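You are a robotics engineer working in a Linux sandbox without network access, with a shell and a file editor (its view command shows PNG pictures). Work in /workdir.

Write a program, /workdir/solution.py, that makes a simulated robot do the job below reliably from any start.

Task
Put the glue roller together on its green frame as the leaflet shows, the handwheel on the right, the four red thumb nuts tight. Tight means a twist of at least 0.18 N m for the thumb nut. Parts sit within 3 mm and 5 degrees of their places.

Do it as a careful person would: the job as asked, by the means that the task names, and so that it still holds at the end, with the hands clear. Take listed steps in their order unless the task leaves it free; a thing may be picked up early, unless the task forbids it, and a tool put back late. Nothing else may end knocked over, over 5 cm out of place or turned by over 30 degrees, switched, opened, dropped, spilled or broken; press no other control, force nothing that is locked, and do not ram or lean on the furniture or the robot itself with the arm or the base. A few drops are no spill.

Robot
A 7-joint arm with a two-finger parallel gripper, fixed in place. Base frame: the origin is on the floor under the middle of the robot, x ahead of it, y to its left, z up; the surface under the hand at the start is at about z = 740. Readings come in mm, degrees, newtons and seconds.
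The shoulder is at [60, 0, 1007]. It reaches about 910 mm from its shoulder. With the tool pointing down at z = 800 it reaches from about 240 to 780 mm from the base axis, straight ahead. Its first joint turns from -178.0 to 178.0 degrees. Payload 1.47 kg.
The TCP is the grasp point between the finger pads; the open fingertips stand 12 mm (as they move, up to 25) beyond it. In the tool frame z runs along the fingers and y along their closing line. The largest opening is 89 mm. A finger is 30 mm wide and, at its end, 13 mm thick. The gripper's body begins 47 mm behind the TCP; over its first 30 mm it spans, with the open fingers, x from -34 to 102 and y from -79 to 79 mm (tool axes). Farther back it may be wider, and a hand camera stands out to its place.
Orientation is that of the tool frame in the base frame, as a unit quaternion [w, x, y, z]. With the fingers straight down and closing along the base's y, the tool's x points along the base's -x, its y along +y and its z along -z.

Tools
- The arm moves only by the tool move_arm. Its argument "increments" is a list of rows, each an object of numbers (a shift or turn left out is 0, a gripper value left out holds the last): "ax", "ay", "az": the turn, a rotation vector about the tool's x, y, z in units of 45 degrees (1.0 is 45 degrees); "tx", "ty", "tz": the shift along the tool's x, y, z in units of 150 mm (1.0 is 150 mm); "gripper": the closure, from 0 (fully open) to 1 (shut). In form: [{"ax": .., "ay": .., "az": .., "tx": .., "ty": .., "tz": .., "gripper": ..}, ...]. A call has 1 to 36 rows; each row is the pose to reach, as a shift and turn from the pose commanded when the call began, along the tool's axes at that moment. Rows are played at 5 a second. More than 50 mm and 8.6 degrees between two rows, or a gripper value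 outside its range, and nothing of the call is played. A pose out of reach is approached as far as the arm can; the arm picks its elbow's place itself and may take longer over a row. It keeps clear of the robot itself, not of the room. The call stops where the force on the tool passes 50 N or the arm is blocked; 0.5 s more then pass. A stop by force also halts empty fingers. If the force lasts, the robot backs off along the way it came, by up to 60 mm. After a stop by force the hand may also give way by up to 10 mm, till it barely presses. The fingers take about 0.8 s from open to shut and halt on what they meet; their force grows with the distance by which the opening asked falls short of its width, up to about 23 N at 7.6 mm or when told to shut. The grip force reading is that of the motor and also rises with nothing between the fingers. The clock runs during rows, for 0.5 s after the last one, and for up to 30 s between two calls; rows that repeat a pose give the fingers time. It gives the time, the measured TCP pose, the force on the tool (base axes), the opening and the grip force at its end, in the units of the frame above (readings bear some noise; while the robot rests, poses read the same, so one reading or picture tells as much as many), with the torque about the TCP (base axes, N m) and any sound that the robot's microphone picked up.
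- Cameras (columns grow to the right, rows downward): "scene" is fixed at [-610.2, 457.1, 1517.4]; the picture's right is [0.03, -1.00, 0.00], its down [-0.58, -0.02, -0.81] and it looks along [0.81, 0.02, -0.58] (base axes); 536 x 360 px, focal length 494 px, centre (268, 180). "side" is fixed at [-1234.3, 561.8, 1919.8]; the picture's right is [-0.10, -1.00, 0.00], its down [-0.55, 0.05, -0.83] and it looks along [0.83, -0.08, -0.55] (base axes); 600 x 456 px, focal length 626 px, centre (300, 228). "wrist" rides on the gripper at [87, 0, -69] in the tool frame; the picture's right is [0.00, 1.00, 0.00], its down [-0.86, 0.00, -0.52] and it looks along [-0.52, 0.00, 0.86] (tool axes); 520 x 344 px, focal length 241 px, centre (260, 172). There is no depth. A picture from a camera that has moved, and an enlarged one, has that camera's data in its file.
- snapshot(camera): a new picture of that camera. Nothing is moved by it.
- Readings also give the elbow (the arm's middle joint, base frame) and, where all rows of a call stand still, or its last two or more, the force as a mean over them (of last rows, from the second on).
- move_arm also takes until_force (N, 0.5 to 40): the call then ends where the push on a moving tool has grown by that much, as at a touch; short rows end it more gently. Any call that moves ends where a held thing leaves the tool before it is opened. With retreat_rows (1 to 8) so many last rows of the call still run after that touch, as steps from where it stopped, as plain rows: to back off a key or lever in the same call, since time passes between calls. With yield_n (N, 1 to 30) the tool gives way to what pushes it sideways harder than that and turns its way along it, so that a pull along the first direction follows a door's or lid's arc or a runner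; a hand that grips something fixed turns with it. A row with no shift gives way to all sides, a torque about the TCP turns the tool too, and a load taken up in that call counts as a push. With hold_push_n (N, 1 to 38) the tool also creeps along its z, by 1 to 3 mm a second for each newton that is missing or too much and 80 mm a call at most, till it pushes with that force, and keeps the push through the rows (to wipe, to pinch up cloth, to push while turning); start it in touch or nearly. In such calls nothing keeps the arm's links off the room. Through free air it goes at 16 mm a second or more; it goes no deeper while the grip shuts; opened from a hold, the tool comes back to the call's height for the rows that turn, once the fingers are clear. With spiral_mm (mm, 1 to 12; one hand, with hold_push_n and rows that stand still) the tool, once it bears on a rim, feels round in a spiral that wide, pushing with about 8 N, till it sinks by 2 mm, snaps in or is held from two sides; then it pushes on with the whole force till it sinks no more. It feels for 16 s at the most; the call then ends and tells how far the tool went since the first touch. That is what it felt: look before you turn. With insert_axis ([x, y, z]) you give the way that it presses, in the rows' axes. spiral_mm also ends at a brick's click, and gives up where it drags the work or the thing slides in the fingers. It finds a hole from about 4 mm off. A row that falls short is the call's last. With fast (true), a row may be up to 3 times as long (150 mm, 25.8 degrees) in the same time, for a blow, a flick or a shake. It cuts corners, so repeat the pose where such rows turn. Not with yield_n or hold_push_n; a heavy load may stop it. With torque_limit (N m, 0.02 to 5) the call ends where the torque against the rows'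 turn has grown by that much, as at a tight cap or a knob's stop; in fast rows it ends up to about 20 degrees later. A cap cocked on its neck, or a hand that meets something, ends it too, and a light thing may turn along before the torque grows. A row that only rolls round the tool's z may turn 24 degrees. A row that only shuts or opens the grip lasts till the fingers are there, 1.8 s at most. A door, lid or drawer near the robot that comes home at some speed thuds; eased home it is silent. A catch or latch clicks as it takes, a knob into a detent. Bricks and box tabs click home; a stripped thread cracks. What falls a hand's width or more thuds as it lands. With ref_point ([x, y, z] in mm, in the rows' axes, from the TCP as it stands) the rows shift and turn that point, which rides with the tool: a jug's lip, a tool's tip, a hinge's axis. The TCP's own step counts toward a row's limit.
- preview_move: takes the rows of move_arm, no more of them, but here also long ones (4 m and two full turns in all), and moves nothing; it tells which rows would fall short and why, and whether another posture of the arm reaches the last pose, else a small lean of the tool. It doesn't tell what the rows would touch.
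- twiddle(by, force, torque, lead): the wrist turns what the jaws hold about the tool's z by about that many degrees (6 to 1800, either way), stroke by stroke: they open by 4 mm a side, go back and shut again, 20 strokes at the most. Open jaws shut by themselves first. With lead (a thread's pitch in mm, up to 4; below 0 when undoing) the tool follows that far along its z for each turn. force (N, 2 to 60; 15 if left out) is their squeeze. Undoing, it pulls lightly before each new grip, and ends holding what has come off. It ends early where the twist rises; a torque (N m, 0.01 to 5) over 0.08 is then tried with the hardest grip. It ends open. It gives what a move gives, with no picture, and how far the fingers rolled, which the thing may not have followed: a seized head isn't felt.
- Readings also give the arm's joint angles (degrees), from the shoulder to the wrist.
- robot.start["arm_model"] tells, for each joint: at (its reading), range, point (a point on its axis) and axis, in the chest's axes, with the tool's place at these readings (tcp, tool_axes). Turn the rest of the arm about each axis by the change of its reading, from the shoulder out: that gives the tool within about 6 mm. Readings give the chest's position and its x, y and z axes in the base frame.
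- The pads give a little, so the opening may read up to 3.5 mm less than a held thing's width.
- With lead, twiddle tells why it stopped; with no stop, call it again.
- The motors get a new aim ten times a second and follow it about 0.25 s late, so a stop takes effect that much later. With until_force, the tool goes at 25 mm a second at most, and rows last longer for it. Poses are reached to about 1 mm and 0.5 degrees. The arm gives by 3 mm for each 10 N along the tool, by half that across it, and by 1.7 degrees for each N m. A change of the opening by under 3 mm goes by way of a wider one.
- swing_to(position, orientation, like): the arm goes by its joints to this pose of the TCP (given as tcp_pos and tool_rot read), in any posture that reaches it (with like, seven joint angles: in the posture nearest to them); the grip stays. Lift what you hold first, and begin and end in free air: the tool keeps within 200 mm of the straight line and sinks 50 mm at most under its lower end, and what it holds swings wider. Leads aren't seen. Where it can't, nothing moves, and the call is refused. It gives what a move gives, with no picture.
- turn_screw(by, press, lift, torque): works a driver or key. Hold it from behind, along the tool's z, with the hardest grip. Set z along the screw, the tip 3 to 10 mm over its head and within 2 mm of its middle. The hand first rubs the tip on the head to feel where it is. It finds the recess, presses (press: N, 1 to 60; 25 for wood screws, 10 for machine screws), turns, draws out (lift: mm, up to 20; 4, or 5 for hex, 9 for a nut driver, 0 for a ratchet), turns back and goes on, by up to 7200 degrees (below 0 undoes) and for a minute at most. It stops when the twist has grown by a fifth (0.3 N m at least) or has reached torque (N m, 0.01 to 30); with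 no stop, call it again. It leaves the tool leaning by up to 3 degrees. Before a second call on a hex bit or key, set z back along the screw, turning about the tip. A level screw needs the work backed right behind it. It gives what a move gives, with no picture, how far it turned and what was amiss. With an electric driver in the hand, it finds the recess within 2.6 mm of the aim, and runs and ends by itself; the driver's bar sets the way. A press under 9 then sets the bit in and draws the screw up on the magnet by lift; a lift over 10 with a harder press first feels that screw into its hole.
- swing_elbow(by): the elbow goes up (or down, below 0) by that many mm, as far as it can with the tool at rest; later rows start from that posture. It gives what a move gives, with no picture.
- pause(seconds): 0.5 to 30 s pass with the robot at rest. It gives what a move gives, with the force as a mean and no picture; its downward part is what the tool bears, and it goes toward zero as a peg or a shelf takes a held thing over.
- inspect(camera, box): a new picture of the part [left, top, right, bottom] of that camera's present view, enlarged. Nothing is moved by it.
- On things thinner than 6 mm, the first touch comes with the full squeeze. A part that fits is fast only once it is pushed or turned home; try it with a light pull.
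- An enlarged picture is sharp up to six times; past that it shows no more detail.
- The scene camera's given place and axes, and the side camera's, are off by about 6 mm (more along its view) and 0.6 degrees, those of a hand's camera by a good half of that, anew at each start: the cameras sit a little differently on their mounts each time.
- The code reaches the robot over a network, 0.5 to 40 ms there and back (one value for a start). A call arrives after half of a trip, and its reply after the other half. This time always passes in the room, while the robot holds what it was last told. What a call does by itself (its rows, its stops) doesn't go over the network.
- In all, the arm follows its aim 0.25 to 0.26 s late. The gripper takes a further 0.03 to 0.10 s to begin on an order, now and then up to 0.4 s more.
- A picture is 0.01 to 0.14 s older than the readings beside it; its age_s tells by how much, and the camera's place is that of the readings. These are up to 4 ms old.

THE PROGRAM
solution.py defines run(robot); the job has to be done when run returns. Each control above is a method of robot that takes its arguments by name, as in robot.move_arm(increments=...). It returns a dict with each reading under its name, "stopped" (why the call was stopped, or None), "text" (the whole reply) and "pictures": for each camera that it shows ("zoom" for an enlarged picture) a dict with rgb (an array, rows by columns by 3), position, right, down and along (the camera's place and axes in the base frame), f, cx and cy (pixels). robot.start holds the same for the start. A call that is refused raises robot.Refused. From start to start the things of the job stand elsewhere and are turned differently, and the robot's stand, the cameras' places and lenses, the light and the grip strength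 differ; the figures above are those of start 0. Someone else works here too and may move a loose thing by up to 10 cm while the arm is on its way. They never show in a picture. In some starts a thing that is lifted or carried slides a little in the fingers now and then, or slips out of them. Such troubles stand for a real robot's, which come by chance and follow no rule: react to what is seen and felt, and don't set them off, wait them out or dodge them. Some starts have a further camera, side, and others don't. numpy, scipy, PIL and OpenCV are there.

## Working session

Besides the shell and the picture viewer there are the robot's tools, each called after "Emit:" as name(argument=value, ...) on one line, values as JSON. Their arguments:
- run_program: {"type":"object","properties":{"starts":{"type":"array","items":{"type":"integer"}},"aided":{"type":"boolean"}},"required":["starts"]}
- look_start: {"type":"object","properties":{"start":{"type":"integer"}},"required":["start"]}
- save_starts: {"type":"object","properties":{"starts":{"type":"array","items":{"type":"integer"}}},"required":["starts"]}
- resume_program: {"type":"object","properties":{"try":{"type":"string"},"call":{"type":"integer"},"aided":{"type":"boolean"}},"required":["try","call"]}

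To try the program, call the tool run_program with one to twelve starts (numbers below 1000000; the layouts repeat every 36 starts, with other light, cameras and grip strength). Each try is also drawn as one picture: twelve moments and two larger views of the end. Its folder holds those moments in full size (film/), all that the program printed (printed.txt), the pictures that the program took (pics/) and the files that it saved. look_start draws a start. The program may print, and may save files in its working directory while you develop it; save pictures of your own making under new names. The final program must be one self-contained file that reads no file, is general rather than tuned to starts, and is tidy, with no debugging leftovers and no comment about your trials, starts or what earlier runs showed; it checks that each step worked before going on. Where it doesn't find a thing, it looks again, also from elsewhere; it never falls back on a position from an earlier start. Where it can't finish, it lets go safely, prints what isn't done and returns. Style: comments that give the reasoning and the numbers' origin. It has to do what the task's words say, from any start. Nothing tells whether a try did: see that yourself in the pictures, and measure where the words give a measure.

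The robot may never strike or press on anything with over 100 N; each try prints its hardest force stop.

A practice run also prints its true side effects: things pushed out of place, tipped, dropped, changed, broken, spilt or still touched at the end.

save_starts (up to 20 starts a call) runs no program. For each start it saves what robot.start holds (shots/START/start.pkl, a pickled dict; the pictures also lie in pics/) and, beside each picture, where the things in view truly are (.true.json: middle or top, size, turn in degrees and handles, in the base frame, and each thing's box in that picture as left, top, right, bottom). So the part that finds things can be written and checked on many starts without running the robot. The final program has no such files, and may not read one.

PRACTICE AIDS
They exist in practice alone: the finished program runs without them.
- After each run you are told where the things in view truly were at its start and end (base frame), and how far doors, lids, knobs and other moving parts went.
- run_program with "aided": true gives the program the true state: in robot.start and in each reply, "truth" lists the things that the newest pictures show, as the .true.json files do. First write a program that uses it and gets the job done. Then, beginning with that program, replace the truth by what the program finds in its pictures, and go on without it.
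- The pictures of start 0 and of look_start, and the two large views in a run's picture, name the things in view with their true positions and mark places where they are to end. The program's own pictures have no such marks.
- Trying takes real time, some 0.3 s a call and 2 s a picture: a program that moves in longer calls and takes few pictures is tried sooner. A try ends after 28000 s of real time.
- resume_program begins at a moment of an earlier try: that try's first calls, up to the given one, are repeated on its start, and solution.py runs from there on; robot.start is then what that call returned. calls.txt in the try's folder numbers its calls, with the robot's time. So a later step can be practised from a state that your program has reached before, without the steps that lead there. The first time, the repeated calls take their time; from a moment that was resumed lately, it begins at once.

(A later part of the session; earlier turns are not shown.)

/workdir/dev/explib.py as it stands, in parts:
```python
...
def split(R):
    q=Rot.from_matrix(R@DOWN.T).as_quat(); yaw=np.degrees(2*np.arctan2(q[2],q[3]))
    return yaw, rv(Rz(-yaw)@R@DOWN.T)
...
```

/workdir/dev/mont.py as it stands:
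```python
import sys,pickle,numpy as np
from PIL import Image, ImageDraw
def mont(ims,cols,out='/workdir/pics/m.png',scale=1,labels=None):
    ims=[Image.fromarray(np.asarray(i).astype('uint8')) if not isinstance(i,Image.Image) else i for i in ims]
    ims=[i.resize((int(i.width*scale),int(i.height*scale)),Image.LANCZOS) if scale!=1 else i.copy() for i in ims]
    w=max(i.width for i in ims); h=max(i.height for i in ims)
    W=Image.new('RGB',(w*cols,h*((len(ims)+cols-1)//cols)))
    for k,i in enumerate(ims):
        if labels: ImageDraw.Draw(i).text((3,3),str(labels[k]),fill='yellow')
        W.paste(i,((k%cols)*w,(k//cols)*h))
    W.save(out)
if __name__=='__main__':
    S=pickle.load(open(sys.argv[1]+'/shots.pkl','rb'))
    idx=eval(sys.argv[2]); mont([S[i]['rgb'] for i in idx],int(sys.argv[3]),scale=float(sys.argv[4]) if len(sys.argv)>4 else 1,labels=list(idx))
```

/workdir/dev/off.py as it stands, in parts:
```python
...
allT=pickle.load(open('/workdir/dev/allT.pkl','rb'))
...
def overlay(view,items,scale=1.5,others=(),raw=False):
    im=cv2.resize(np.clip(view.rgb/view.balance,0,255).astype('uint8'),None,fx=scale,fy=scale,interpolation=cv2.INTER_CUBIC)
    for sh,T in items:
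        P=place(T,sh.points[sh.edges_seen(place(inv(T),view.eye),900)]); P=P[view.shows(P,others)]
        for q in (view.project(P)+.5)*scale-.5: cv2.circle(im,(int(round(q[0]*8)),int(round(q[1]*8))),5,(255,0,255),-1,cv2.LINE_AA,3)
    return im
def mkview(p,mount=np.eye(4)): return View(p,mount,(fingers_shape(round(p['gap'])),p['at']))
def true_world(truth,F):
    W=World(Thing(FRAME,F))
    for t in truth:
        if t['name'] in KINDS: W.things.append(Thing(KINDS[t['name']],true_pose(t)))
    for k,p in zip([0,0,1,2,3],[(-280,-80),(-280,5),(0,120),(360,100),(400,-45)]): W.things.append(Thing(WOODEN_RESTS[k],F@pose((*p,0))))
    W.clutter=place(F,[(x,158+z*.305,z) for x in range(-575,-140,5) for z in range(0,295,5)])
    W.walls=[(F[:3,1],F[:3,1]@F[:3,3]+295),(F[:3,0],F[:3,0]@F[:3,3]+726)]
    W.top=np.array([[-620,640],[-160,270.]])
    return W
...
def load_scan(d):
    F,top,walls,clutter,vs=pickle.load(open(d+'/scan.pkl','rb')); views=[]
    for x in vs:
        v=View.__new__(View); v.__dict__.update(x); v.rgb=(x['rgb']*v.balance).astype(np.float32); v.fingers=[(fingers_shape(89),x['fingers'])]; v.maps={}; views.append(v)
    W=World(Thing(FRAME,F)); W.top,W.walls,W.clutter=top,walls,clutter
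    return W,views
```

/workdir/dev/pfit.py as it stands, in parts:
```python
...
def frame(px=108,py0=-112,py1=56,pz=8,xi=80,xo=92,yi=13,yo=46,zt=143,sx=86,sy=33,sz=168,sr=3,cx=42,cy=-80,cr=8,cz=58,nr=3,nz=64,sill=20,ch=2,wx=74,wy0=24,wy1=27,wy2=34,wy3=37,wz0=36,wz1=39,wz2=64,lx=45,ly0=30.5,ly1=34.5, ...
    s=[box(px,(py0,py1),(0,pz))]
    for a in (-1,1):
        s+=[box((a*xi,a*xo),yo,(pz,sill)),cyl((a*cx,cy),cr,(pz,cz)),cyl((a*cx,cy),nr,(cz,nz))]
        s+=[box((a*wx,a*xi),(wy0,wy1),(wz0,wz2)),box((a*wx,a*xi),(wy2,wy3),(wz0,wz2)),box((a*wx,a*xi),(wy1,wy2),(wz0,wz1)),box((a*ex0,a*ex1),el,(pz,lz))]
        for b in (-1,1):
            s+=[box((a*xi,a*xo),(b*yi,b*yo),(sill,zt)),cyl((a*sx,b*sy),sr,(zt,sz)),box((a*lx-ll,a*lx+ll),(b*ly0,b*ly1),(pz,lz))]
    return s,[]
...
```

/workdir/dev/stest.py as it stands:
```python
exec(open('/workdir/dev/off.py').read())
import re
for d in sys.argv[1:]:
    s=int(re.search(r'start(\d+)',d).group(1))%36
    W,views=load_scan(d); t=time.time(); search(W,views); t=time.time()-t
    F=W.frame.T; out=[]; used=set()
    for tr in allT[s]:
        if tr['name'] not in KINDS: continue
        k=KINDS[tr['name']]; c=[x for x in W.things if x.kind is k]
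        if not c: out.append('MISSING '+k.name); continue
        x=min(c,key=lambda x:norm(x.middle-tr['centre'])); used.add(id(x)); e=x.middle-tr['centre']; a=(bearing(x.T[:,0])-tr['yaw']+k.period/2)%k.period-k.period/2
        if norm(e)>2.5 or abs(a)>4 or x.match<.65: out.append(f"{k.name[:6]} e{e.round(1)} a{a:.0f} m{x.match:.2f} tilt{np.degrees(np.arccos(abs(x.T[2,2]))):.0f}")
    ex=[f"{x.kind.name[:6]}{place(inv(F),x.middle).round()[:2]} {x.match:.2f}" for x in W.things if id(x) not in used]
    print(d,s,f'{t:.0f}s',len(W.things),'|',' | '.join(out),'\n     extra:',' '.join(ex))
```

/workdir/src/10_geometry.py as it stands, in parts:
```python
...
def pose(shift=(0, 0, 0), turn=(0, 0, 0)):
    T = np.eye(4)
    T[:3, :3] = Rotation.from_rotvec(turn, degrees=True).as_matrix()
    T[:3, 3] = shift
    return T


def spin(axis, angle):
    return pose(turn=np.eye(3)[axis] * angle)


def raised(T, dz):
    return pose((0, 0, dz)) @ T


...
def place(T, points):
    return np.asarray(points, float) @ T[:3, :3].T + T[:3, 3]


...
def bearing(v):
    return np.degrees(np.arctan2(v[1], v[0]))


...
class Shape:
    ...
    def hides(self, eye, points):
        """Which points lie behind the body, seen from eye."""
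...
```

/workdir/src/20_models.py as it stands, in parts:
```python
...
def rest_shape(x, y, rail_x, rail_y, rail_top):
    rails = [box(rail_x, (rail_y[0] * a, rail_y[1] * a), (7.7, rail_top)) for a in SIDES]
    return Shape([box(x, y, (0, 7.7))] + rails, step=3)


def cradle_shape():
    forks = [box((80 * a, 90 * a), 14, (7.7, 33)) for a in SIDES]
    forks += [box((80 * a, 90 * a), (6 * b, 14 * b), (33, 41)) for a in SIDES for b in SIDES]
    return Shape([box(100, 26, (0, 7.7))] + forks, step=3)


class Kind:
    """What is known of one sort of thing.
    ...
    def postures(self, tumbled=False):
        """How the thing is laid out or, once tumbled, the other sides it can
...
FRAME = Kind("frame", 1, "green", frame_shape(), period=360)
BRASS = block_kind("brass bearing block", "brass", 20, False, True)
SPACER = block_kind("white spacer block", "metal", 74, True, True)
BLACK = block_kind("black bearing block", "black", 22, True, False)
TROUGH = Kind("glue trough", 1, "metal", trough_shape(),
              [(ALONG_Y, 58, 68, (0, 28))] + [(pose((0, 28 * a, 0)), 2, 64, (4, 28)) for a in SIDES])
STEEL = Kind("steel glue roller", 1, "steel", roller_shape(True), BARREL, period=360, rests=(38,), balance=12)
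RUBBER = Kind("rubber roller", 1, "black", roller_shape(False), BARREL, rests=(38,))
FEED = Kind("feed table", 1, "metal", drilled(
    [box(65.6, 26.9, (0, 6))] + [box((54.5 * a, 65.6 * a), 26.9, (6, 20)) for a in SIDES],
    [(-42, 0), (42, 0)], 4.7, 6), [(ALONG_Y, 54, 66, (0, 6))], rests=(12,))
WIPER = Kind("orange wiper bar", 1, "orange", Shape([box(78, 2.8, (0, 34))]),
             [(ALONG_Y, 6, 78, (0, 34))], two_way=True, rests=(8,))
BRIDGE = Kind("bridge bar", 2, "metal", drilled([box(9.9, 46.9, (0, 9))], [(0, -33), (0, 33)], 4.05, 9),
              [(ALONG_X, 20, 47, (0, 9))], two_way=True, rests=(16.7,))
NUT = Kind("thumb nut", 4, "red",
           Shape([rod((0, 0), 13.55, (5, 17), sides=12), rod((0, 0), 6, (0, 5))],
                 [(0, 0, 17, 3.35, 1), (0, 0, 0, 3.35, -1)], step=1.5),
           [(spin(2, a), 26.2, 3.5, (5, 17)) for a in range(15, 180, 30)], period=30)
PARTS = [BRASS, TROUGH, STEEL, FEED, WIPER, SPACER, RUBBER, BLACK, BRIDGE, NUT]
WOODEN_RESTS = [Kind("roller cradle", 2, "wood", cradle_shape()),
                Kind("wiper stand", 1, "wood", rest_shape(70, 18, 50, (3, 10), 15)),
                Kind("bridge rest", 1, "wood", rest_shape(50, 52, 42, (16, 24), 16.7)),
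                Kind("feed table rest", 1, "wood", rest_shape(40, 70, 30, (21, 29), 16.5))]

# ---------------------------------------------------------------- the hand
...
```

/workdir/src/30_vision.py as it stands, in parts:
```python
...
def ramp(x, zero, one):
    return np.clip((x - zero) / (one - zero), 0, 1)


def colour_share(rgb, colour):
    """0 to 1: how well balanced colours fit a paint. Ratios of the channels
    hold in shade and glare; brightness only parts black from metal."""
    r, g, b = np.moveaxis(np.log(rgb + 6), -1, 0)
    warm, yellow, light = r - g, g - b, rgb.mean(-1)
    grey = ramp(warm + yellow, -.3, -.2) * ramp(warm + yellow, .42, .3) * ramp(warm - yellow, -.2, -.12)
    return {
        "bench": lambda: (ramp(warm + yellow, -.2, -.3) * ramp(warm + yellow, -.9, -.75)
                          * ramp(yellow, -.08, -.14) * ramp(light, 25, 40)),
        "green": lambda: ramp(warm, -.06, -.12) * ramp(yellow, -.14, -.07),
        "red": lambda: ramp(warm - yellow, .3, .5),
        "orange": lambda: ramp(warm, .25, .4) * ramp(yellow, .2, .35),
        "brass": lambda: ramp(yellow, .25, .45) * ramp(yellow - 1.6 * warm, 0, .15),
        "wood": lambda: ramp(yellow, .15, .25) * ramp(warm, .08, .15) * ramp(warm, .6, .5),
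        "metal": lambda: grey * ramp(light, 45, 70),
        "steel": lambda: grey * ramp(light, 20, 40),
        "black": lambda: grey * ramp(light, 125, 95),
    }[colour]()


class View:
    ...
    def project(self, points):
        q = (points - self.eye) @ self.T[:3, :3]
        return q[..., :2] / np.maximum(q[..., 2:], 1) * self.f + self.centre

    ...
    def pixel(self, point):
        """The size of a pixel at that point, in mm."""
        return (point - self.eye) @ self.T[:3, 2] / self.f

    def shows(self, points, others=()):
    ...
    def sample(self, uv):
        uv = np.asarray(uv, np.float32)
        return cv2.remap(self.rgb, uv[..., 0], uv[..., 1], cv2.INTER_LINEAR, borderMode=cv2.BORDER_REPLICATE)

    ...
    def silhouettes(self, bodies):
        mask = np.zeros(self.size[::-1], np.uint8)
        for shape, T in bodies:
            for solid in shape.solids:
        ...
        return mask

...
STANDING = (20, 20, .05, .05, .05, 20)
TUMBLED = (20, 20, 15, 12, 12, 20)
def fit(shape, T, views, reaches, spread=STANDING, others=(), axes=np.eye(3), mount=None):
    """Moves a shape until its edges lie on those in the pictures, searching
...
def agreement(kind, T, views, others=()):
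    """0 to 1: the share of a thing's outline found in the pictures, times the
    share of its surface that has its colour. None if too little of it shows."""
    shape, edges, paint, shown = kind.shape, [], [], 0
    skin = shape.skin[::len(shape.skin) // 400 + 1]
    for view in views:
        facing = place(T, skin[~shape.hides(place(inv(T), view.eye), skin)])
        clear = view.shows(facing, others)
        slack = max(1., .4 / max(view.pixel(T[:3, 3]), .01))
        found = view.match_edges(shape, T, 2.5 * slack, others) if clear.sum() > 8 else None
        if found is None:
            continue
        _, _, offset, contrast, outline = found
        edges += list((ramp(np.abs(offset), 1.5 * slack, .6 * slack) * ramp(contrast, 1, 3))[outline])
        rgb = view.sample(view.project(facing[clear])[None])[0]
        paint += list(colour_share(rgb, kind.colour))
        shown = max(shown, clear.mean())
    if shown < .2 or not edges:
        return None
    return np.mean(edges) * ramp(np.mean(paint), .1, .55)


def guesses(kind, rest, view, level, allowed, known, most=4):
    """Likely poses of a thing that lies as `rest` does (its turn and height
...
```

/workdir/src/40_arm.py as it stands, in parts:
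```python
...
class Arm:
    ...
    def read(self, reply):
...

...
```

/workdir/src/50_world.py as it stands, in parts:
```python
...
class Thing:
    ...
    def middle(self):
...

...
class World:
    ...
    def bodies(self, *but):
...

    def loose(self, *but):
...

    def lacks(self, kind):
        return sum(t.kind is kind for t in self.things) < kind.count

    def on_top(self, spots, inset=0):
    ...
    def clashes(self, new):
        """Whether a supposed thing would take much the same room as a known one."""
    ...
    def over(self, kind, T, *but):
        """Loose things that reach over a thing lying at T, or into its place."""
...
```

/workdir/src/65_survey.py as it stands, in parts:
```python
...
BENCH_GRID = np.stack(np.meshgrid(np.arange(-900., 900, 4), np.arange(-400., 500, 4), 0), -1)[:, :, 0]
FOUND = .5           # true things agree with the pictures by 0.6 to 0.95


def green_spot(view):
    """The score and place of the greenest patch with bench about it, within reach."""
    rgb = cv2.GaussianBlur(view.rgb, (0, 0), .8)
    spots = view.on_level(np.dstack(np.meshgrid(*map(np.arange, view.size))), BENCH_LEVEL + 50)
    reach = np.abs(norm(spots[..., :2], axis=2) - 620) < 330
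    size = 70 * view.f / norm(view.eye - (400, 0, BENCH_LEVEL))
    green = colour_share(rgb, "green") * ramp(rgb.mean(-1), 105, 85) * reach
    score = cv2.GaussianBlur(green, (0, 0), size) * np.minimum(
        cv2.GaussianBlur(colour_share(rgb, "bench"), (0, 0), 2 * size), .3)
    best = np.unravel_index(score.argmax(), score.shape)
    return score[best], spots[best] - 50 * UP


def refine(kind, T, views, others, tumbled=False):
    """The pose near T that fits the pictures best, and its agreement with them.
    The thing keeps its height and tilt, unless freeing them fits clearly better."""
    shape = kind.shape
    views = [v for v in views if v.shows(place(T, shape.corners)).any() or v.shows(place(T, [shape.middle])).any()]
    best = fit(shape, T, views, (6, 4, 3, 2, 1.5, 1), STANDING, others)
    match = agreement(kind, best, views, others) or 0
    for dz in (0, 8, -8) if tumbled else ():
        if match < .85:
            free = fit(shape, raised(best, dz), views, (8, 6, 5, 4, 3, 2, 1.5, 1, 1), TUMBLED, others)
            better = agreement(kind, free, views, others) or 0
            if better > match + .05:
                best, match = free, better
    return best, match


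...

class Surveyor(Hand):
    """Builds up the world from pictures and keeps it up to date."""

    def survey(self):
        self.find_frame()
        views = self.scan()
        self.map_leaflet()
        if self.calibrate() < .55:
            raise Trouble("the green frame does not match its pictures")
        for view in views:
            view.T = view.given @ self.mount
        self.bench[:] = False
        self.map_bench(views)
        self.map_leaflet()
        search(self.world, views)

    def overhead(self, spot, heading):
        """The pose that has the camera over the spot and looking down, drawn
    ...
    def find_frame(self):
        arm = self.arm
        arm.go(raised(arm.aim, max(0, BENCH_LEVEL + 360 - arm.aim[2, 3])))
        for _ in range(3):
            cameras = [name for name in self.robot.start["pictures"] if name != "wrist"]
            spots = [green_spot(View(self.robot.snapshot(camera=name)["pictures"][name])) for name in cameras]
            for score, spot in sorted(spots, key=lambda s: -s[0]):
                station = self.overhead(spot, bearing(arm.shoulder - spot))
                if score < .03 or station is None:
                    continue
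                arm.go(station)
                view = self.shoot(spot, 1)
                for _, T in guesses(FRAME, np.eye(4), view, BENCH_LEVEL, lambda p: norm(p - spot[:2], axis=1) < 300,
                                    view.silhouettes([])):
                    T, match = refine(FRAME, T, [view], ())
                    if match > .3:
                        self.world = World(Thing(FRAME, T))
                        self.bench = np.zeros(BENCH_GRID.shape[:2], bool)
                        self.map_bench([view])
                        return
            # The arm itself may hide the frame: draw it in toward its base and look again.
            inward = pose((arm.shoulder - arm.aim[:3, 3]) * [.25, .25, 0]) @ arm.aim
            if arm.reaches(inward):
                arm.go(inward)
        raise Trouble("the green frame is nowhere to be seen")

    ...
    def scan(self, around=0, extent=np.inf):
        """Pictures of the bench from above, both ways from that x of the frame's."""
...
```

View /workdir/pics/m.png

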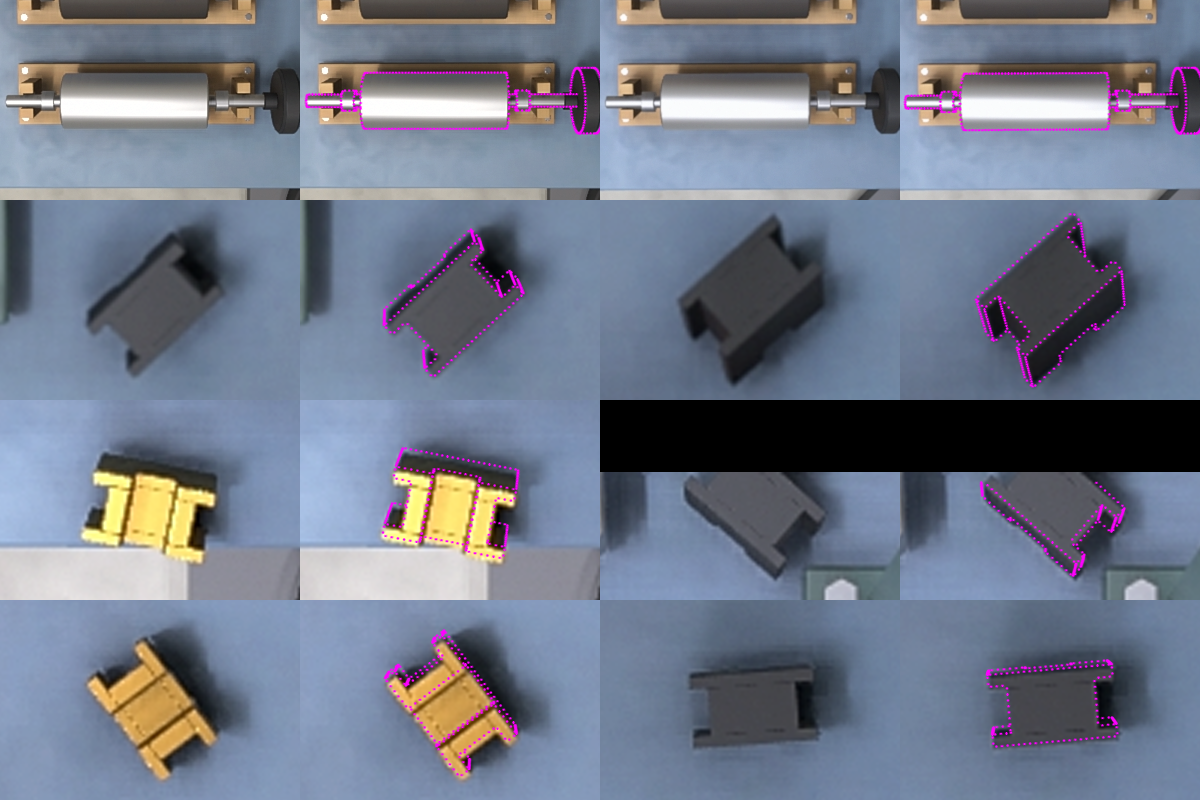

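```bash
cd /workdir && python3 - <<'EOF'
p='src/30_vision.py'; s=open(p).read()
s=s.replace('''        slack = max(1., .4 / max(view.pixel(T[:3, 3]), .01))
''','''        slack = max(1., .003 * view.f)  # pixels: the camera's aim is known to about 0.17 degrees
''')
s=s.replace('''    return np.mean(edges) * ramp(np.mean(paint), .1, .55)
''','''    # Bright paints are dark on their shaded sides, but black is dark all over.
    return np.mean(edges) * ramp(np.mean(paint), *((.35, .75) if kind.colour == "black" else (.1, .55)))
''')
open(p,'w').write(s)
p='src/20_models.py'; s=open(p).read()
s=s.replace('''WOODEN_RESTS = [Kind("roller cradle", 2, "wood", cradle_shape()),
                Kind("wiper stand", 1, "wood", rest_shape(70, 18, 50, (3, 10), 15)),
                Kind("bridge rest", 1, "wood", rest_shape(50, 52, 42, (16, 24), 16.7)),
                Kind("feed table rest", 1, "wood", rest_shape(40, 70, 30, (21, 29), 16.5))]
''','''CRADLE = Kind("roller cradle", 2, "wood", cradle_shape())
FEED_REST = Kind("feed table's rest", 1, "wood", rest_shape(40, 70, 30, (21, 29), 16.5))
REST_UNDER = {STEEL: CRADLE, RUBBER: CRADLE,
              WIPER: Kind("wiper bar's stand", 1, "wood", rest_shape(70, 18, 50, (3, 10), 15)),
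              BRIDGE: Kind("bridge bars' rest", 1, "wood", rest_shape(50, 52, 42, (16, 24), 16.7))}
''')
open(p,'w').write(s)
for p in ('dev/off.py','dev/hook.py'):
    s=open(p).read()
    s=s.replace("def true_world(","WOODEN_RESTS=[CRADLE,REST_UNDER[WIPER],REST_UNDER[BRIDGE],FEED_REST]\ndef true_world(")
    open(p,'w').write(s)
EOF
cat > /tmp/c.py <<'EOF'
exec(open('/workdir/dev/off.py').read())
ims=[];lab=[]
for d in sorted(glob.glob('runs/01[79]_start*/scan.pkl')):
    d=d[:-9]; s=int(d.split('start')[1])%36
    W,views=load_scan(d); TW=true_world(allT[s],W.frame.T)
    for th in TW.things:
        if th.kind is FEED:
            vs=sorted([v for v in views if v.shows(th.middle[None]).all()],key=lambda v:norm(v.project(th.middle)-v.centre))
            v=vs[0]; sc=1.6
            im=overlay(v,[],sc); c=(v.project(th.middle)*sc).astype(int); im=np.pad(im,((200,200),(200,200),(0,0)))[c[1]+50:c[1]+350,c[0]+50:c[0]+350]; ims.append(im); lab.append(f'{s} z{th.middle[2]:.0f}')
mont(ims,4,labels=lab)
print([(s,t['centre'][2],t.get('size')) for s in range(36) for t in allT[s] if t['name']=='feed table'])
EOF
python3 /tmp/c.py
```

```text
[(0, 755.0, [132.0, 54.0, 20.0]), (1, 750.0, [132.0, 54.0, 20.0]), (2, 750.0, [132.0, 54.0, 20.0]), (3, 763.0, [132.0, 54.0, 20.0]), (4, 766.0, [132.0, 54.0, 20.0]), (5, 767.0, [132.0, 54.0, 20.0]), (6, 766.0, [132.0, 54.0, 20.0]), (7, 750.0, [132.0, 54.0, 20.0]), (8, 758.0, [132.0, 54.0, 20.0]), (9, 760.0, [132.0, 54.0, 20.0]), (10, 750.0, [132.0, 54.0, 20.0]), (11, 760.0, [132.0, 54.0, 20.0]), (12, 759.0, [132.0, 54.0, 20.0]), (13, 767.0, [132.0, 54.0, 20.0]), (14, 761.0, [132.0, 54.0, 20.0]), (15, 750.0, [132.0, 54.0, 20.0]), (16, 756.0, [132.0, 54.0, 20.0]), (17, 750.0, [132.0, 54.0, 20.0]), (18, 767.0, [132.0, 54.0, 20.0]), (19, 767.0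, [132.0, 54.0, 20.0]), (20, 758.0, [132.0, 54.0, 20.0]), (21, 760.0, [132.0, 54.0, 20.0]), (22, 750.0, [132.0, 54.0, 20.0]), (23, 760.0, [132.0, 54.0, 20.0]), (24, 760.0, [132.0, 54.0, 20.0]), (25, 755.0, [132.0, 54.0, 20.0]), (26, 767.0, [132.0, 54.0, 20.0]), (27, 750.0, [132.0, 54.0, 20.0]), (28, 755.0, [132.0, 54.0, 20.0]), (29, 758.0, [132.0, 54.0, 20.0]), (30, 757.0, [132.0, 54.0, 20.0]), (31, 759.0, [132.0, 54.0, 20.0]), (32, 759.0, [132.0, 54.0, 20.0]), (33, 759.0, [132.0, 54.0, 20.0]), (34, 766.0, [132.0, 54.0, 20.0]), (35, 755.0, [132.0, 54.0, 20.0])]
```

View /workdir/pics/m.png

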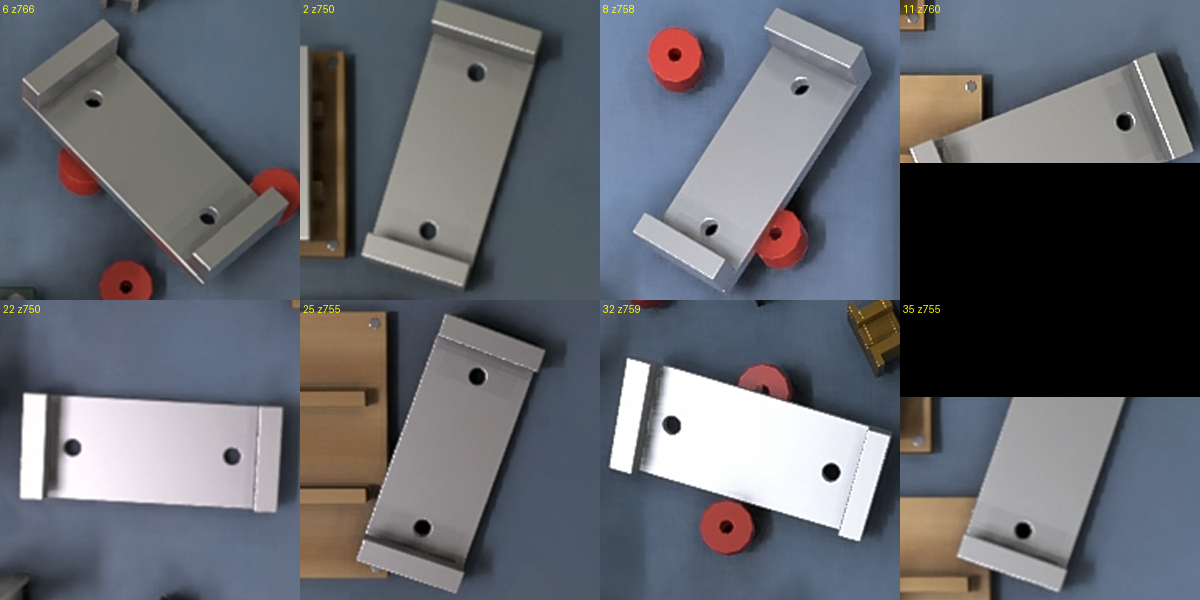

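```bash
cd /workdir && python3 - <<'EOF'
p='src/65_survey.py'; s=open(p).read()
a=s.index('def refine('); b=s.index('class Surveyor')
s=s[:a]+'''def refine(kind, T, views, others, tilted=False):
    """The pose near T that fits the pictures best, and its agreement with them.
    The thing keeps its height and tilt, unless freeing them fits clearly better."""
    shape = kind.shape
    views = [v for v in views if v.shows(place(T, [*shape.corners, shape.middle])).any()]
    flat = best = fit(shape, T, views, (6, 4, 3, 2, 1.5, 1), STANDING, others)
    match = agreement(kind, best, views, others) or 0
    for dz, roll in ((0, 0), (8, 0), (-8, 0), (5, 18), (5, -18)) if tilted else ():
        if match < GOOD or not dz:
            free = fit(shape, raised(flat, dz) @ spin(0, roll), views, (8, 6, 5, 4, 3, 2, 1.5, 1, 1), TUMBLED, others)
            better = agreement(kind, free, views, others) or 0
            if better > match + .04:
                best, match = free, better
    return best, match


def candidates(world, kind, views, tumbled):
    """The best fits of a kind to pictures from above, as (agreement, thing)."""
    others, found = world.bodies(), []
    known = [view.silhouettes(others) for view in views]
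    for rest in kind.postures(tumbled):
        likely = [g for view, mask in zip(views, known)
                  for g in guesses(kind, rest, view, world.level, world.on_top, mask)]
        tried = []
        for _, T in sorted(likely, key=lambda g: -g[0]):
            guess = Thing(kind, T)
            good = [t.middle for match, t in found if match > GOOD]
            if len(good) >= world.lacks(kind) or len(tried) >= 2 * world.lacks(kind) + 4:
                break
            # A place gets up to three tries, from the guesses of different pictures.
            if sum(norm(guess.middle - m) < 20 for m in tried + 3 * good) < 3 and not world.clashes(guess):
                tried.append(guess.middle)
                fits = [refine(kind, start, views, others, tumbled or kind is FEED)
                        for start in (T, T @ spin(2, 180))[:1 + (kind is STEEL)]]
                P, match = max(fits, key=lambda f: f[1])
                found.append((match, Thing(kind, P)))
    return found


def search(world, views, tumbled=False):
    """Adds the things that the world lacks and these pictures show. Large
    things go first, so that small ones aren't seen in their details."""
    for group in ([RUBBER, STEEL, TROUGH, FEED, WIPER], [BRIDGE, SPACER], [BRASS, BLACK, NUT]):
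        found = [f for kind in group if world.lacks(kind) for f in candidates(world, kind, views, tumbled)]
        for match, thing in sorted(found, key=lambda f: -f[0]):
            thing.match = match
            if match > FOUND and world.lacks(thing.kind) and not world.clashes(thing):
                world.things.append(thing)


def add_rests(world, views):
    """A wooden rest is mostly hidden by its parts, but it must be right under them."""
    for kind, rest in REST_UNDER.items():
        lying = [t.T for t in world.loose() if t.kind is kind and t.T[2, 3] > world.level + kind.rests[0] - 3]
        if lying:
            T = pose((*np.mean(lying, axis=0)[:2, 3], world.level), (0, 0, bearing(lying[0][:, 0])))
            world.things.append(Thing(rest, T))
    match, rest = max(candidates(world, FEED_REST, views, False), key=lambda f: f[0], default=(0, None))
    if match > FOUND:
        world.things.append(rest)


'''+s[b:]
s=s.replace('''FOUND = .5           # true things agree with the pictures by 0.6 to 0.95
''','''FOUND, GOOD = .55, .8  # agreement with the pictures: true things mostly reach 0.8 to 0.95
''')
s=s.replace('''        search(self.world, views)
''','''        search(self.world, views)
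        add_rests(self.world, views)
''')
open(p,'w').write(s)
p='src/50_world.py'; s=open(p).read()
s=s.replace('''        return sum(t.kind is kind for t in self.things) < kind.count
''','''        return kind.count - sum(t.kind is kind for t in self.things)
''')
open(p,'w').write(s)
p='dev/stest.py'; s=open(p).read()
s=s.replace("search(W,views);","search(W,views); add_rests(W,views);").replace("x.match<.65","x.match<.75").replace("{x.match:.2f}\" for x in W.things if","{getattr(x,'match',0):.2f}\" for x in W.things if")
open(p,'w').write(s)
EOF
cat > dev/st2.sh <<'EOF'
export OMP_NUM_THREADS=1 OPENBLAS_NUM_THREADS=1
a=(); b=(); i=0; for d in "$@"; do if ((i%2)); then b+=($d); else a+=($d); fi; i=$((i+1)); done
python3 dev/stest.py "${a[@]}" > /tmp/o1 2>&1 & python3 dev/stest.py "${b[@]}" > /tmp/o2 2>&1; wait; cat /tmp/o1 /tmp/o2
EOF
bash dev/st2.sh runs/017_start6 runs/019_start{38,44,47,58,61,68,71}
```

```text
runs/017_start6 6 61s 19 | MISSING feed table | brass  e[-1.4  0.  -0.1] a0 m0.74 tilt0 | black  e[  99.4 -361.4   -0.1] a-17 m0.61 tilt0 | black  e[-0.6  0.6 -0.1] a-0 m0.61 tilt0 | thumb  e[-0.6 -0.1 -0.6] a4 m0.78 tilt0 | thumb  e[-61.8 -20.7  -1.6] a2 m0.91 tilt0 
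     extra: thumb [266. 225.] 0.97 roller[-280.  -81.] 0.00 roller[-280.    6.] 0.00 wiper [ -0. 120.] 0.00 bridge[360. 100.] 0.00 feed t[400. -45.] 0.00
runs/019_start44 8 59s 20 | steel  e[ 4.1 -0.1 -0. ] a-3 m0.67 tilt0 | brass  e[-1.3  0.2 -0. ] a-0 m0.61 tilt0 | MISSING black bearing block | brass  e[-1.5 -0.2 -0. ] a0 m0.69 tilt0 | MISSING black bearing block | bridge e[-1.4 -0.4  0.2] a-0 m0.73 tilt0 | thumb  e[ 0.8  2.4 -1.5] a1 m0.72 tilt0 
     extra: thumb [194. 186.] 0.91 roller[-280.  -76.] 0.00 roller[-280.    5.] 0.00 wiper [  0. 119.] 0.00 bridge[360. 100.] 0.00 feed t[400. -46.] 0.00
runs/019_start58 22 52s 21 | feed t e[-0.8 -1.3  7.1] a-0 m0.84 tilt9 | brass  e[-0.  -0.6  0. ] a0 m0.68 tilt0 | black  e[-1.2 -0.5  0. ] a-0 m0.55 tilt0 | black  e[ 72.8 117.5   0. ] a39 m0.55 tilt0 
     extra: thumb [226. 118.] 0.94 roller[-280.  -80.] 0.00 roller[-280.    6.] 0.00 wiper [  0. 120.] 0.00 bridge[360.  99.] 0.00 feed t[400. -46.] 0.00
runs/019_start68 32 47s 20 | MISSING black bearing block | MISSING black bearing block 
     extra: thumb [233. 112.] 0.83 roller[-280.  -80.] 0.00 roller[-280.    6.] 0.00 wiper [ -0. 120.] 0.00 bridge[366. 100.] 0.00 feed t[400. -46.] 0.00
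runs/019_start38 2 58s 20 | brass  e[ 0.5 -0.4 -0.1] a0 m0.69 tilt0 | MISSING black bearing block | MISSING black bearing block | bridge e[ 0.3 -0.3  0.1] a0 m0.67 tilt0 
     extra: thumb [190.  28.] 0.90 roller[-280.  -80.] 0.00 roller[-280.    6.] 0.00 wiper [ -0. 120.] 0.00 bridge[360. 100.] 0.00 feed t[400. -45.] 0.00
runs/019_start47 11 51s 19 | MISSING black bearing block | brass  e[212.3 271.8   0. ] a45 m0.81 tilt0 | MISSING black bearing block | bridge e[-0.2 -0.   0.2] a0 m0.74 tilt0 
     extra: thumb [309. -10.] 0.95 roller[-280.  -81.] 0.00 roller[-280.    6.] 0.00 wiper [ -0. 120.] 0.00 bridge[360. 100.] 0.00 feed t[400. -46.] 0.00
runs/019_start61 25 38s 20 | steel  e[ 4.4 -3.6 -0.2] a-3 m0.61 tilt0 | feed t e[0.2 1.2 6.8] a0 m0.90 tilt0 | brass  e[ 0.1  0.5 -0.2] a0 m0.60 tilt0 | MISSING black bearing block | MISSING black bearing block | bridge e[-0.3  0.6  0. ] a0 m0.73 tilt0 
     extra: thumb [215. 214.] 0.93 roller[-280.  -75.] 0.00 roller[-280.    5.] 0.00 wiper [  0. 119.] 0.00 bridge[360. 100.] 0.00 feed t[400. -46.] 0.00
runs/019_start71 35 44s 20 | steel  e[4.9 4.3 0.3] a-3 m0.61 tilt0 | feed t e[-0.2  0.2  7.3] a-0 m0.87 tilt0 | MISSING black bearing block | MISSING black bearing block | bridge e[-0.5 -0.4  0.5] a-0 m0.70 tilt0 
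     extra: thumb [212. 156.] 0.95 roller[-280.  -74.] 0.00 roller[-280.    5.] 0.00 wiper [ -0. 119.] 0.00 bridge[360.  99.] 0.00 feed t[400. -46.] 0.00
```

```bash
cd /workdir && cat > /tmp/c.py <<'EOF'
exec(open('/workdir/dev/off.py').read())
for d in sorted(glob.glob('runs/01[79]_start*/scan.pkl')):
    d=d[:-9]; s=int(d.split('start')[1])%36
    W,views=load_scan(d); TW=true_world(allT[s],W.frame.T); out=[]
    for th in TW.things:
        if th.kind in (BLACK,RUBBER,STEEL,BRASS):
            sk=th.kind.shape.skin; rgb=[]
            T=fit(th.kind.shape,th.T,views,(3,2,1.5,1),STANDING,TW.bodies(th))
            for v in views:
                f=place(T,sk[~th.kind.shape.hides(place(inv(T),v.eye),sk)]); f=f[v.shows(f,TW.bodies(th))]
                if len(f): rgb+=list(v.sample(v.project(f)[None])[0])
            rgb=np.array(rgb)
            out.append(f"{th.kind.name[:5]} {np.median(rgb,0).round()} p{colour_share(rgb,th.kind.colour).mean():.2f} b{colour_share(rgb,'black').mean():.2f} br{(rgb.mean(1)>130).mean():.2f} m{agreement(th.kind,T,views,TW.bodies(th)):.2f}")
    print(s,*out,sep='\n   ') if s in (2,8,25,35) else 0
EOF
python3 /tmp/c.py
```

```text
2
   steel [79. 80. 84.] p0.80 b0.58 br0.18 m0.89
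   rubbe [55. 56. 58.] p0.89 b0.89 br0.05 m0.92
   brass [83. 76. 53.] p0.46 b0.28 br0.09 m0.70
   black [59. 66. 77.] p0.51 b0.51 br0.00 m0.45
   brass [100.  90.  58.] p0.48 b0.16 br0.22 m0.84
   black [46. 52. 61.] p0.40 b0.40 br0.00 m0.08
8
   steel [83. 83. 86.] p0.82 b0.56 br0.22 m0.91
   rubbe [58. 59. 62.] p0.87 b0.87 br0.05 m0.92
   brass [79. 75. 55.] p0.37 b0.28 br0.23 m0.59
   black [50. 58. 69.] p0.40 b0.40 br0.00 m0.08
   brass [80. 74. 56.] p0.44 b0.31 br0.10 m0.69
   black [45. 52. 61.] p0.30 b0.30 br0.00 m0.00
25
   steel [78. 80. 84.] p0.83 b0.61 br0.18 m0.89
   rubbe [57. 57. 59.] p0.87 b0.87 br0.05 m0.94
   brass [72. 67. 51.] p0.41 b0.30 br0.16 m0.59
   black [49. 54. 63.] p0.54 b0.54 br0.00 m0.43
   brass [73. 67. 46.] p0.48 b0.29 br0.05 m0.81
   black [42. 48. 55.] p0.50 b0.50 br0.00 m0.33
35
   steel [87. 90. 93.] p0.82 b0.53 br0.22 m0.89
   rubbe [61. 61. 63.] p0.87 b0.87 br0.05 m0.93
   brass [79. 72. 49.] p0.48 b0.25 br0.03 m0.78
   black [55. 62. 71.] p0.36 b0.36 br0.00 m0.00
   brass [84. 70. 50.] p0.51 b0.28 br0.07 m0.81
   black [45. 52. 60.] p0.51 b0.51 br0.00 m0.37
```

```bash
cd /workdir && python3 - <<'EOF'
p='src/30_vision.py'; s=open(p).read()
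s=s.replace('''        rgb = view.sample(view.project(facing[clear])[None])[0]
        paint += list(colour_share(rgb, kind.colour))
''','''        # Colour is read well inside the outline, where faces seen edge on don't count.
        inner = cv2.erode(view.silhouettes([(shape, T)]), np.ones((int(2 * slack) | 1,) * 2))
        col, row = view.project(facing[clear]).round().astype(int).T
        paint += list(colour_share(view.rgb[row, col], kind.colour)[inner[row, col] > 0])
''')
s=s.replace('''    if shown < .2 or not edges:''','''    if shown < .2 or not edges or not paint:''')
s=s.replace('''        "black": lambda: grey * ramp(light, 125, 95),
''','''        "black": lambda: np.maximum(grey * ramp(light, 125, 95), ramp(light, 70, 58) * ramp(yellow, .25, .1)),
''')
s=s.replace("(.35, .75) if","(.4, .8) if")
open(p,'w').write(s)
EOF
cat > /tmp/c.py <<'EOF'
exec(open('/workdir/dev/off.py').read())
for d in sorted(glob.glob('runs/01[79]_start*/scan.pkl')):
    d=d[:-9]; s=int(d.split('start')[1])%36
    W,views=load_scan(d); TW=true_world(allT[s],W.frame.T); out=[]
    for th in TW.things:
        if th.kind in (BLACK,RUBBER,STEEL,BRASS,BRIDGE,SPACER,WIPER,TROUGH):
            T=fit(th.kind.shape,th.T,views,(3,2,1.5,1),STANDING,TW.bodies(th))
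            out.append(f"{th.kind.name[:3]} {agreement(th.kind,T,views,W.bodies()):.2f}")
            if th.kind is STEEL: out.append(f"(as rub {agreement(RUBBER,T,views,W.bodies()):.2f})"); S=th
    print(s,*out)
    if s in (8,35):
        for v in views:
            for sc,T in guesses(STEEL,STEEL.postures()[0],v,W.level,W.on_top,v.silhouettes(W.bodies())):
                D=inv(S.T)@T
                if norm(D[:3,3])<30: print('    ',round(sc,2),D[:3,3],round(bearing(D[:,0]),1), refine(STEEL,T,views,W.bodies())[1])
EOF
python3 /tmp/c.py
```

```text
6 ste 0.90 (as rub 0.54) rub 0.92 glu 0.75 ora 0.96 bra 0.93 whi 0.89 bla 0.92 bri 0.90 bra 0.93 whi 0.96 bla 0.98 bri 0.75
2 ste 0.89 (as rub 0.56) rub 0.92 glu 0.91 ora 0.93 bra 0.91 whi 0.87 bla 0.94 bri 0.85 bra 0.92 whi 0.81 bla 0.96 bri 0.67
8 ste 0.91 (as rub 0.36) rub 0.92 glu 0.88 ora 0.96 bra 0.81 whi 0.96 bla 0.96 bri 0.81 bra 0.95 whi 0.95 bla 0.97 bri 0.73
     0.45 [ 3.36  5.92 -0.04] -3.9 0.6578678683432916
     0.52 [-0.18  5.35 -0.04] -1.7 0.6690143176801833
     0.44 [17.78  5.35 -0.04] 2.8 0.49320075576349814
     0.4 [17.77  4.72 -0.04] 179.4 0.625371038371411
     0.4 [-0.19 -2.46 -0.04] 0.6 0.9070883824859647
11 ste 0.92 (as rub 0.57) rub 0.94 glu 0.90 ora 0.95 bra 0.94 whi 0.94 bla 0.94 bri 0.86 bra 0.77 whi 0.90 bla 0.94 bri 0.74
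22 ste 0.89 (as rub 0.59) rub 0.90 glu 0.86 ora 0.96 bra 0.91 whi 0.90 bla 0.91 bri 0.82 bra 0.94 whi 0.96 bla 0.94 bri 0.77
25 ste 0.90 (as rub 0.69) rub 0.94 glu 0.87 ora 0.97 bra 0.87 whi 0.96 bla 0.92 bri 0.87 bra 0.93 whi 0.96 bla 0.95 bri 0.73
32 ste 0.91 (as rub 0.68) rub 0.94 glu 0.90 ora 0.97 bra 0.93 whi 0.95 bla 0.94 bri 0.86 bra 0.97 whi 0.92 bla 0.94 bri 0.84
35 ste 0.89 (as rub 0.14) rub 0.93 glu 0.85 ora 0.95 bra 0.94 whi 0.95 bla 0.94 bri 0.85 bra 0.87 whi 0.92 bla 0.94 bri 0.70
     0.46 [3.53 8.54 0.33] -4.2 0.6070535530465115
     0.52 [-0.18  6.89  0.33] -2.0 0.6036367359514219
     0.46 [15.06  6.89  0.33] 0.3 0.4260430295212955
     0.4 [1.25 8.6  0.33] -178.6 0.49562607460338015
     0.39 [16.49  8.6   0.33] 179.2 0.49268656457102555
```

```bash
cd /workdir && python3 - <<'EOF'
p='src/65_survey.py'; s=open(p).read()
a=s.index('def refine('); b=s.index('def candidates')
s=s[:a]+'''def refine(kind, T, views, others, tilted=False):
    """The pose near T that fits the pictures best, and its agreement with them.
    A middling fit may have caught on a neighbour's edge, so it is tried from beside
    too. The thing keeps its height and tilt, unless freeing them fits better."""
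    shape = kind.shape
    views = [v for v in views if v.shows(place(T, [*shape.corners, shape.middle])).any()]

    def attempt(start, spread):
        P = fit(shape, start, views, (6, 4, 3, 2, 1.5, 1) if spread is STANDING else (8, 6, 5, 4, 3, 2, 1.5, 1, 1),
                spread, others)
        return (agreement(kind, P, views, others) or 0) - .03 * (spread is TUMBLED), P

    tries = [attempt(T, STANDING)]
    for shift in ((0, 6, 0), (0, -6, 0), (6, 0, 0), (-6, 0, 0)):
        if .4 < best_of(tries)[0] < GOOD:
            tries.append(attempt(T @ pose(shift), STANDING))
    flat = best_of(tries)[1]
    for dz, roll in ((0, 0), (-8, 0), (8, 0), (5, 18), (5, -18)) if tilted else ():
        if best_of(tries)[0] < GOOD or not dz:
            tries.append(attempt(raised(flat, dz) @ spin(0, roll), TUMBLED))
    return best_of(tries)


'''+s[b:]
s=s.replace('''                P, match = max(fits, key=lambda f: f[1])
''','''                match, P = best_of(fits)
''')
s=s.replace("match, rest = max(candidates(world, FEED_REST, views, False), key=lambda f: f[0], default=(0, None))","match, rest = best_of(candidates(world, FEED_REST, views, False))")
s=s.replace("T, match = refine(FRAME","match, T = refine(FRAME")
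s=s.replace('''def green_spot(view):''','''def best_of(scored):
    return max(scored, key=lambda pair: pair[0], default=(0, None))


def green_spot(view):''')
open(p,'w').write(s)
EOF
bash dev/st2.sh runs/017_start6 runs/019_start{38,44,47,58,61,68,71}
```

```text
runs/017_start6 6 62s 20 | MISSING feed table | bridge e[-8.3  0.   0.1] a-0 m0.77 tilt0 | thumb  e[-0.5 -0.  -0.6] a14 m0.79 tilt0 | thumb  e[-61.8 -20.7  -1.6] a2 m0.91 tilt0 
     extra: thumb [266. 225.] 0.97 roller[-280.  -81.] 0.00 roller[-280.    6.] 0.00 wiper [ -0. 120.] 0.00 bridge[360.  96.] 0.00 feed t[400. -45.] 0.00
runs/019_start44 8 62s 22 | bridge e[-9.3 -0.4  0.2] a-0 m0.79 tilt0 | thumb  e[-1.1 -0.7 -1.5] a5 m0.87 tilt0 
     extra: thumb [194. 186.] 0.91 roller[-280.  -81.] 0.00 roller[-280.    5.] 0.00 wiper [  0. 119.] 0.00 bridge[360.  96.] 0.00 feed t[400. -46.] 0.00
runs/019_start58 22 63s 22 | feed t e[-0.8 -1.3  7.1] a-0 m0.81 tilt9 
     extra: thumb [226. 118.] 0.94 roller[-280.  -80.] 0.00 roller[-280.    6.] 0.00 wiper [  0. 120.] 0.00 bridge[360. 100.] 0.00 feed t[400. -46.] 0.00
runs/019_start68 32 52s 21 | black  e[-99.9 272.1   0.2] a6 m0.94 tilt0 
     extra: thumb [233. 112.] 0.83 roller[-280.  -80.] 0.00 roller[-280.    6.] 0.00 wiper [ -0. 120.] 0.00 bridge[366. 100.] 0.00 feed t[400. -46.] 0.00
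runs/019_start38 2 59s 22 | feed t e[ 1.4 -0.3  4. ] a0 m0.83 tilt6 | bridge e[ 0.3 49.7  0.1] a0 m0.85 tilt0 
     extra: bridge[-204.  159.] 0.80 thumb [190.  28.] 0.90 roller[-280.  -80.] 0.00 roller[-280.    6.] 0.00 wiper [ -0. 120.] 0.00 bridge[ 66. 129.] 0.00 feed t[400. -45.] 0.00
runs/019_start47 11 55s 22 | feed t e[ 1.4 -0.6  5.4] a0 m0.92 tilt4 
     extra: thumb [309. -10.] 0.95 roller[-280.  -81.] 0.00 roller[-280.    6.] 0.00 wiper [ -0. 120.] 0.00 bridge[360. 100.] 0.00 feed t[400. -46.] 0.00
runs/019_start61 25 45s 22 | feed t e[0.2 1.2 6.8] a0 m0.90 tilt0 | bridge e[35.1 36.   0. ] a0 m0.87 tilt0 
     extra: bridge[-244.  153.] 0.75 thumb [215. 214.] 0.93 roller[-280.  -81.] 0.00 roller[-280.    5.] 0.00 wiper [  0. 119.] 0.00 bridge[ 45. 126.] 0.00 feed t[400. -46.] 0.00
runs/019_start71 35 50s 22 | feed t e[-0.2  0.2  7.3] a-0 m0.87 tilt0 | bridge e[-35.8  35.1   0.5] a-0 m0.87 tilt0 
     extra: bridge[-205.  155.] 0.77 thumb [212. 156.] 0.95 roller[-280.  -81.] 0.00 roller[-280.    5.] 0.00 wiper [ -0. 119.] 0.00 bridge[ 65. 127.] 0.00 feed t[400. -46.] 0.00
```

```bash
cd /workdir && cat > /tmp/c.py <<'EOF'
exec(open('/workdir/dev/off.py').read())
ims=[];lab=[]
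for d,s,kind,i in [('runs/019_start38',2,BRIDGE,1),('runs/019_start44',8,BRIDGE,1),('runs/019_start68',32,BLACK,1),('runs/017_start6',6,FEED,0)]:
    W,views=load_scan(d); TW=true_world(allT[s],W.frame.T)
    th=[t for t in TW.things if t.kind is kind][i]
    vs=sorted([v for v in views if v.shows(th.middle[None]).all()],key=lambda v:norm(v.project(th.middle)-v.centre))
    print([ (round(sc,2),(inv(th.T)@T)[:2,3].round()) for v in vs for sc,T in guesses(kind,kind.postures()[0],v,W.level,W.on_top,v.silhouettes(W.bodies())) if norm((T-th.T)[:2,3])<30])
    for v in vs[:4]:
        sc=2.2 if kind is not FEED else 1.5
        im=overlay(v,[th.body],sc); c=(v.project(th.middle)*sc).astype(int); im=np.pad(im,((200,200),(200,200),(0,0)))[c[1]+70:c[1]+330,c[0]+50:c[0]+350]; ims.append(im); lab.append(round(agreement(kind,th.T,[v]) or 0,2))
    while len(ims)%4: ims.append(ims[-1]*0); lab.append('')
mont(ims,4,labels=lab)
EOF
python3 /tmp/c.py
```

```text
[(np.float32(0.74), array([-1., -0.])), (np.float32(0.79), array([1., 1.])), (np.float32(0.73), array([-0., -1.]))]
[(np.float32(0.8), array([ 0., -2.])), (np.float32(0.83), array([ 1., -2.])), (np.float32(0.35), array([-14.,  -4.])), (np.float32(0.74), array([-0., -1.]))]
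[(np.float32(0.5), array([ 1., -2.])), (np.float32(0.33), array([-5., 15.])), (np.float32(0.42), array([ 1., -1.])), (np.float32(0.22), array([-4., 14.])), (np.float32(0.59), array([ 0., -1.]))]
[(np.float32(0.54), array([-9., -1.])), (np.float32(0.42), array([ 8., -1.])), (np.float32(0.39), array([-25.,  -2.])), (np.float32(0.27), array([-1., 12.])), (np.float32(0.52), array([-6.,  2.])), (np.float32(0.43), array([10.,  3.])), (np.float32(0.43), array([-23.,   2.])), (np.float32(0.36), array([-14., -11.])), (np.float32(0.42), array([-0., -2.]))]
```

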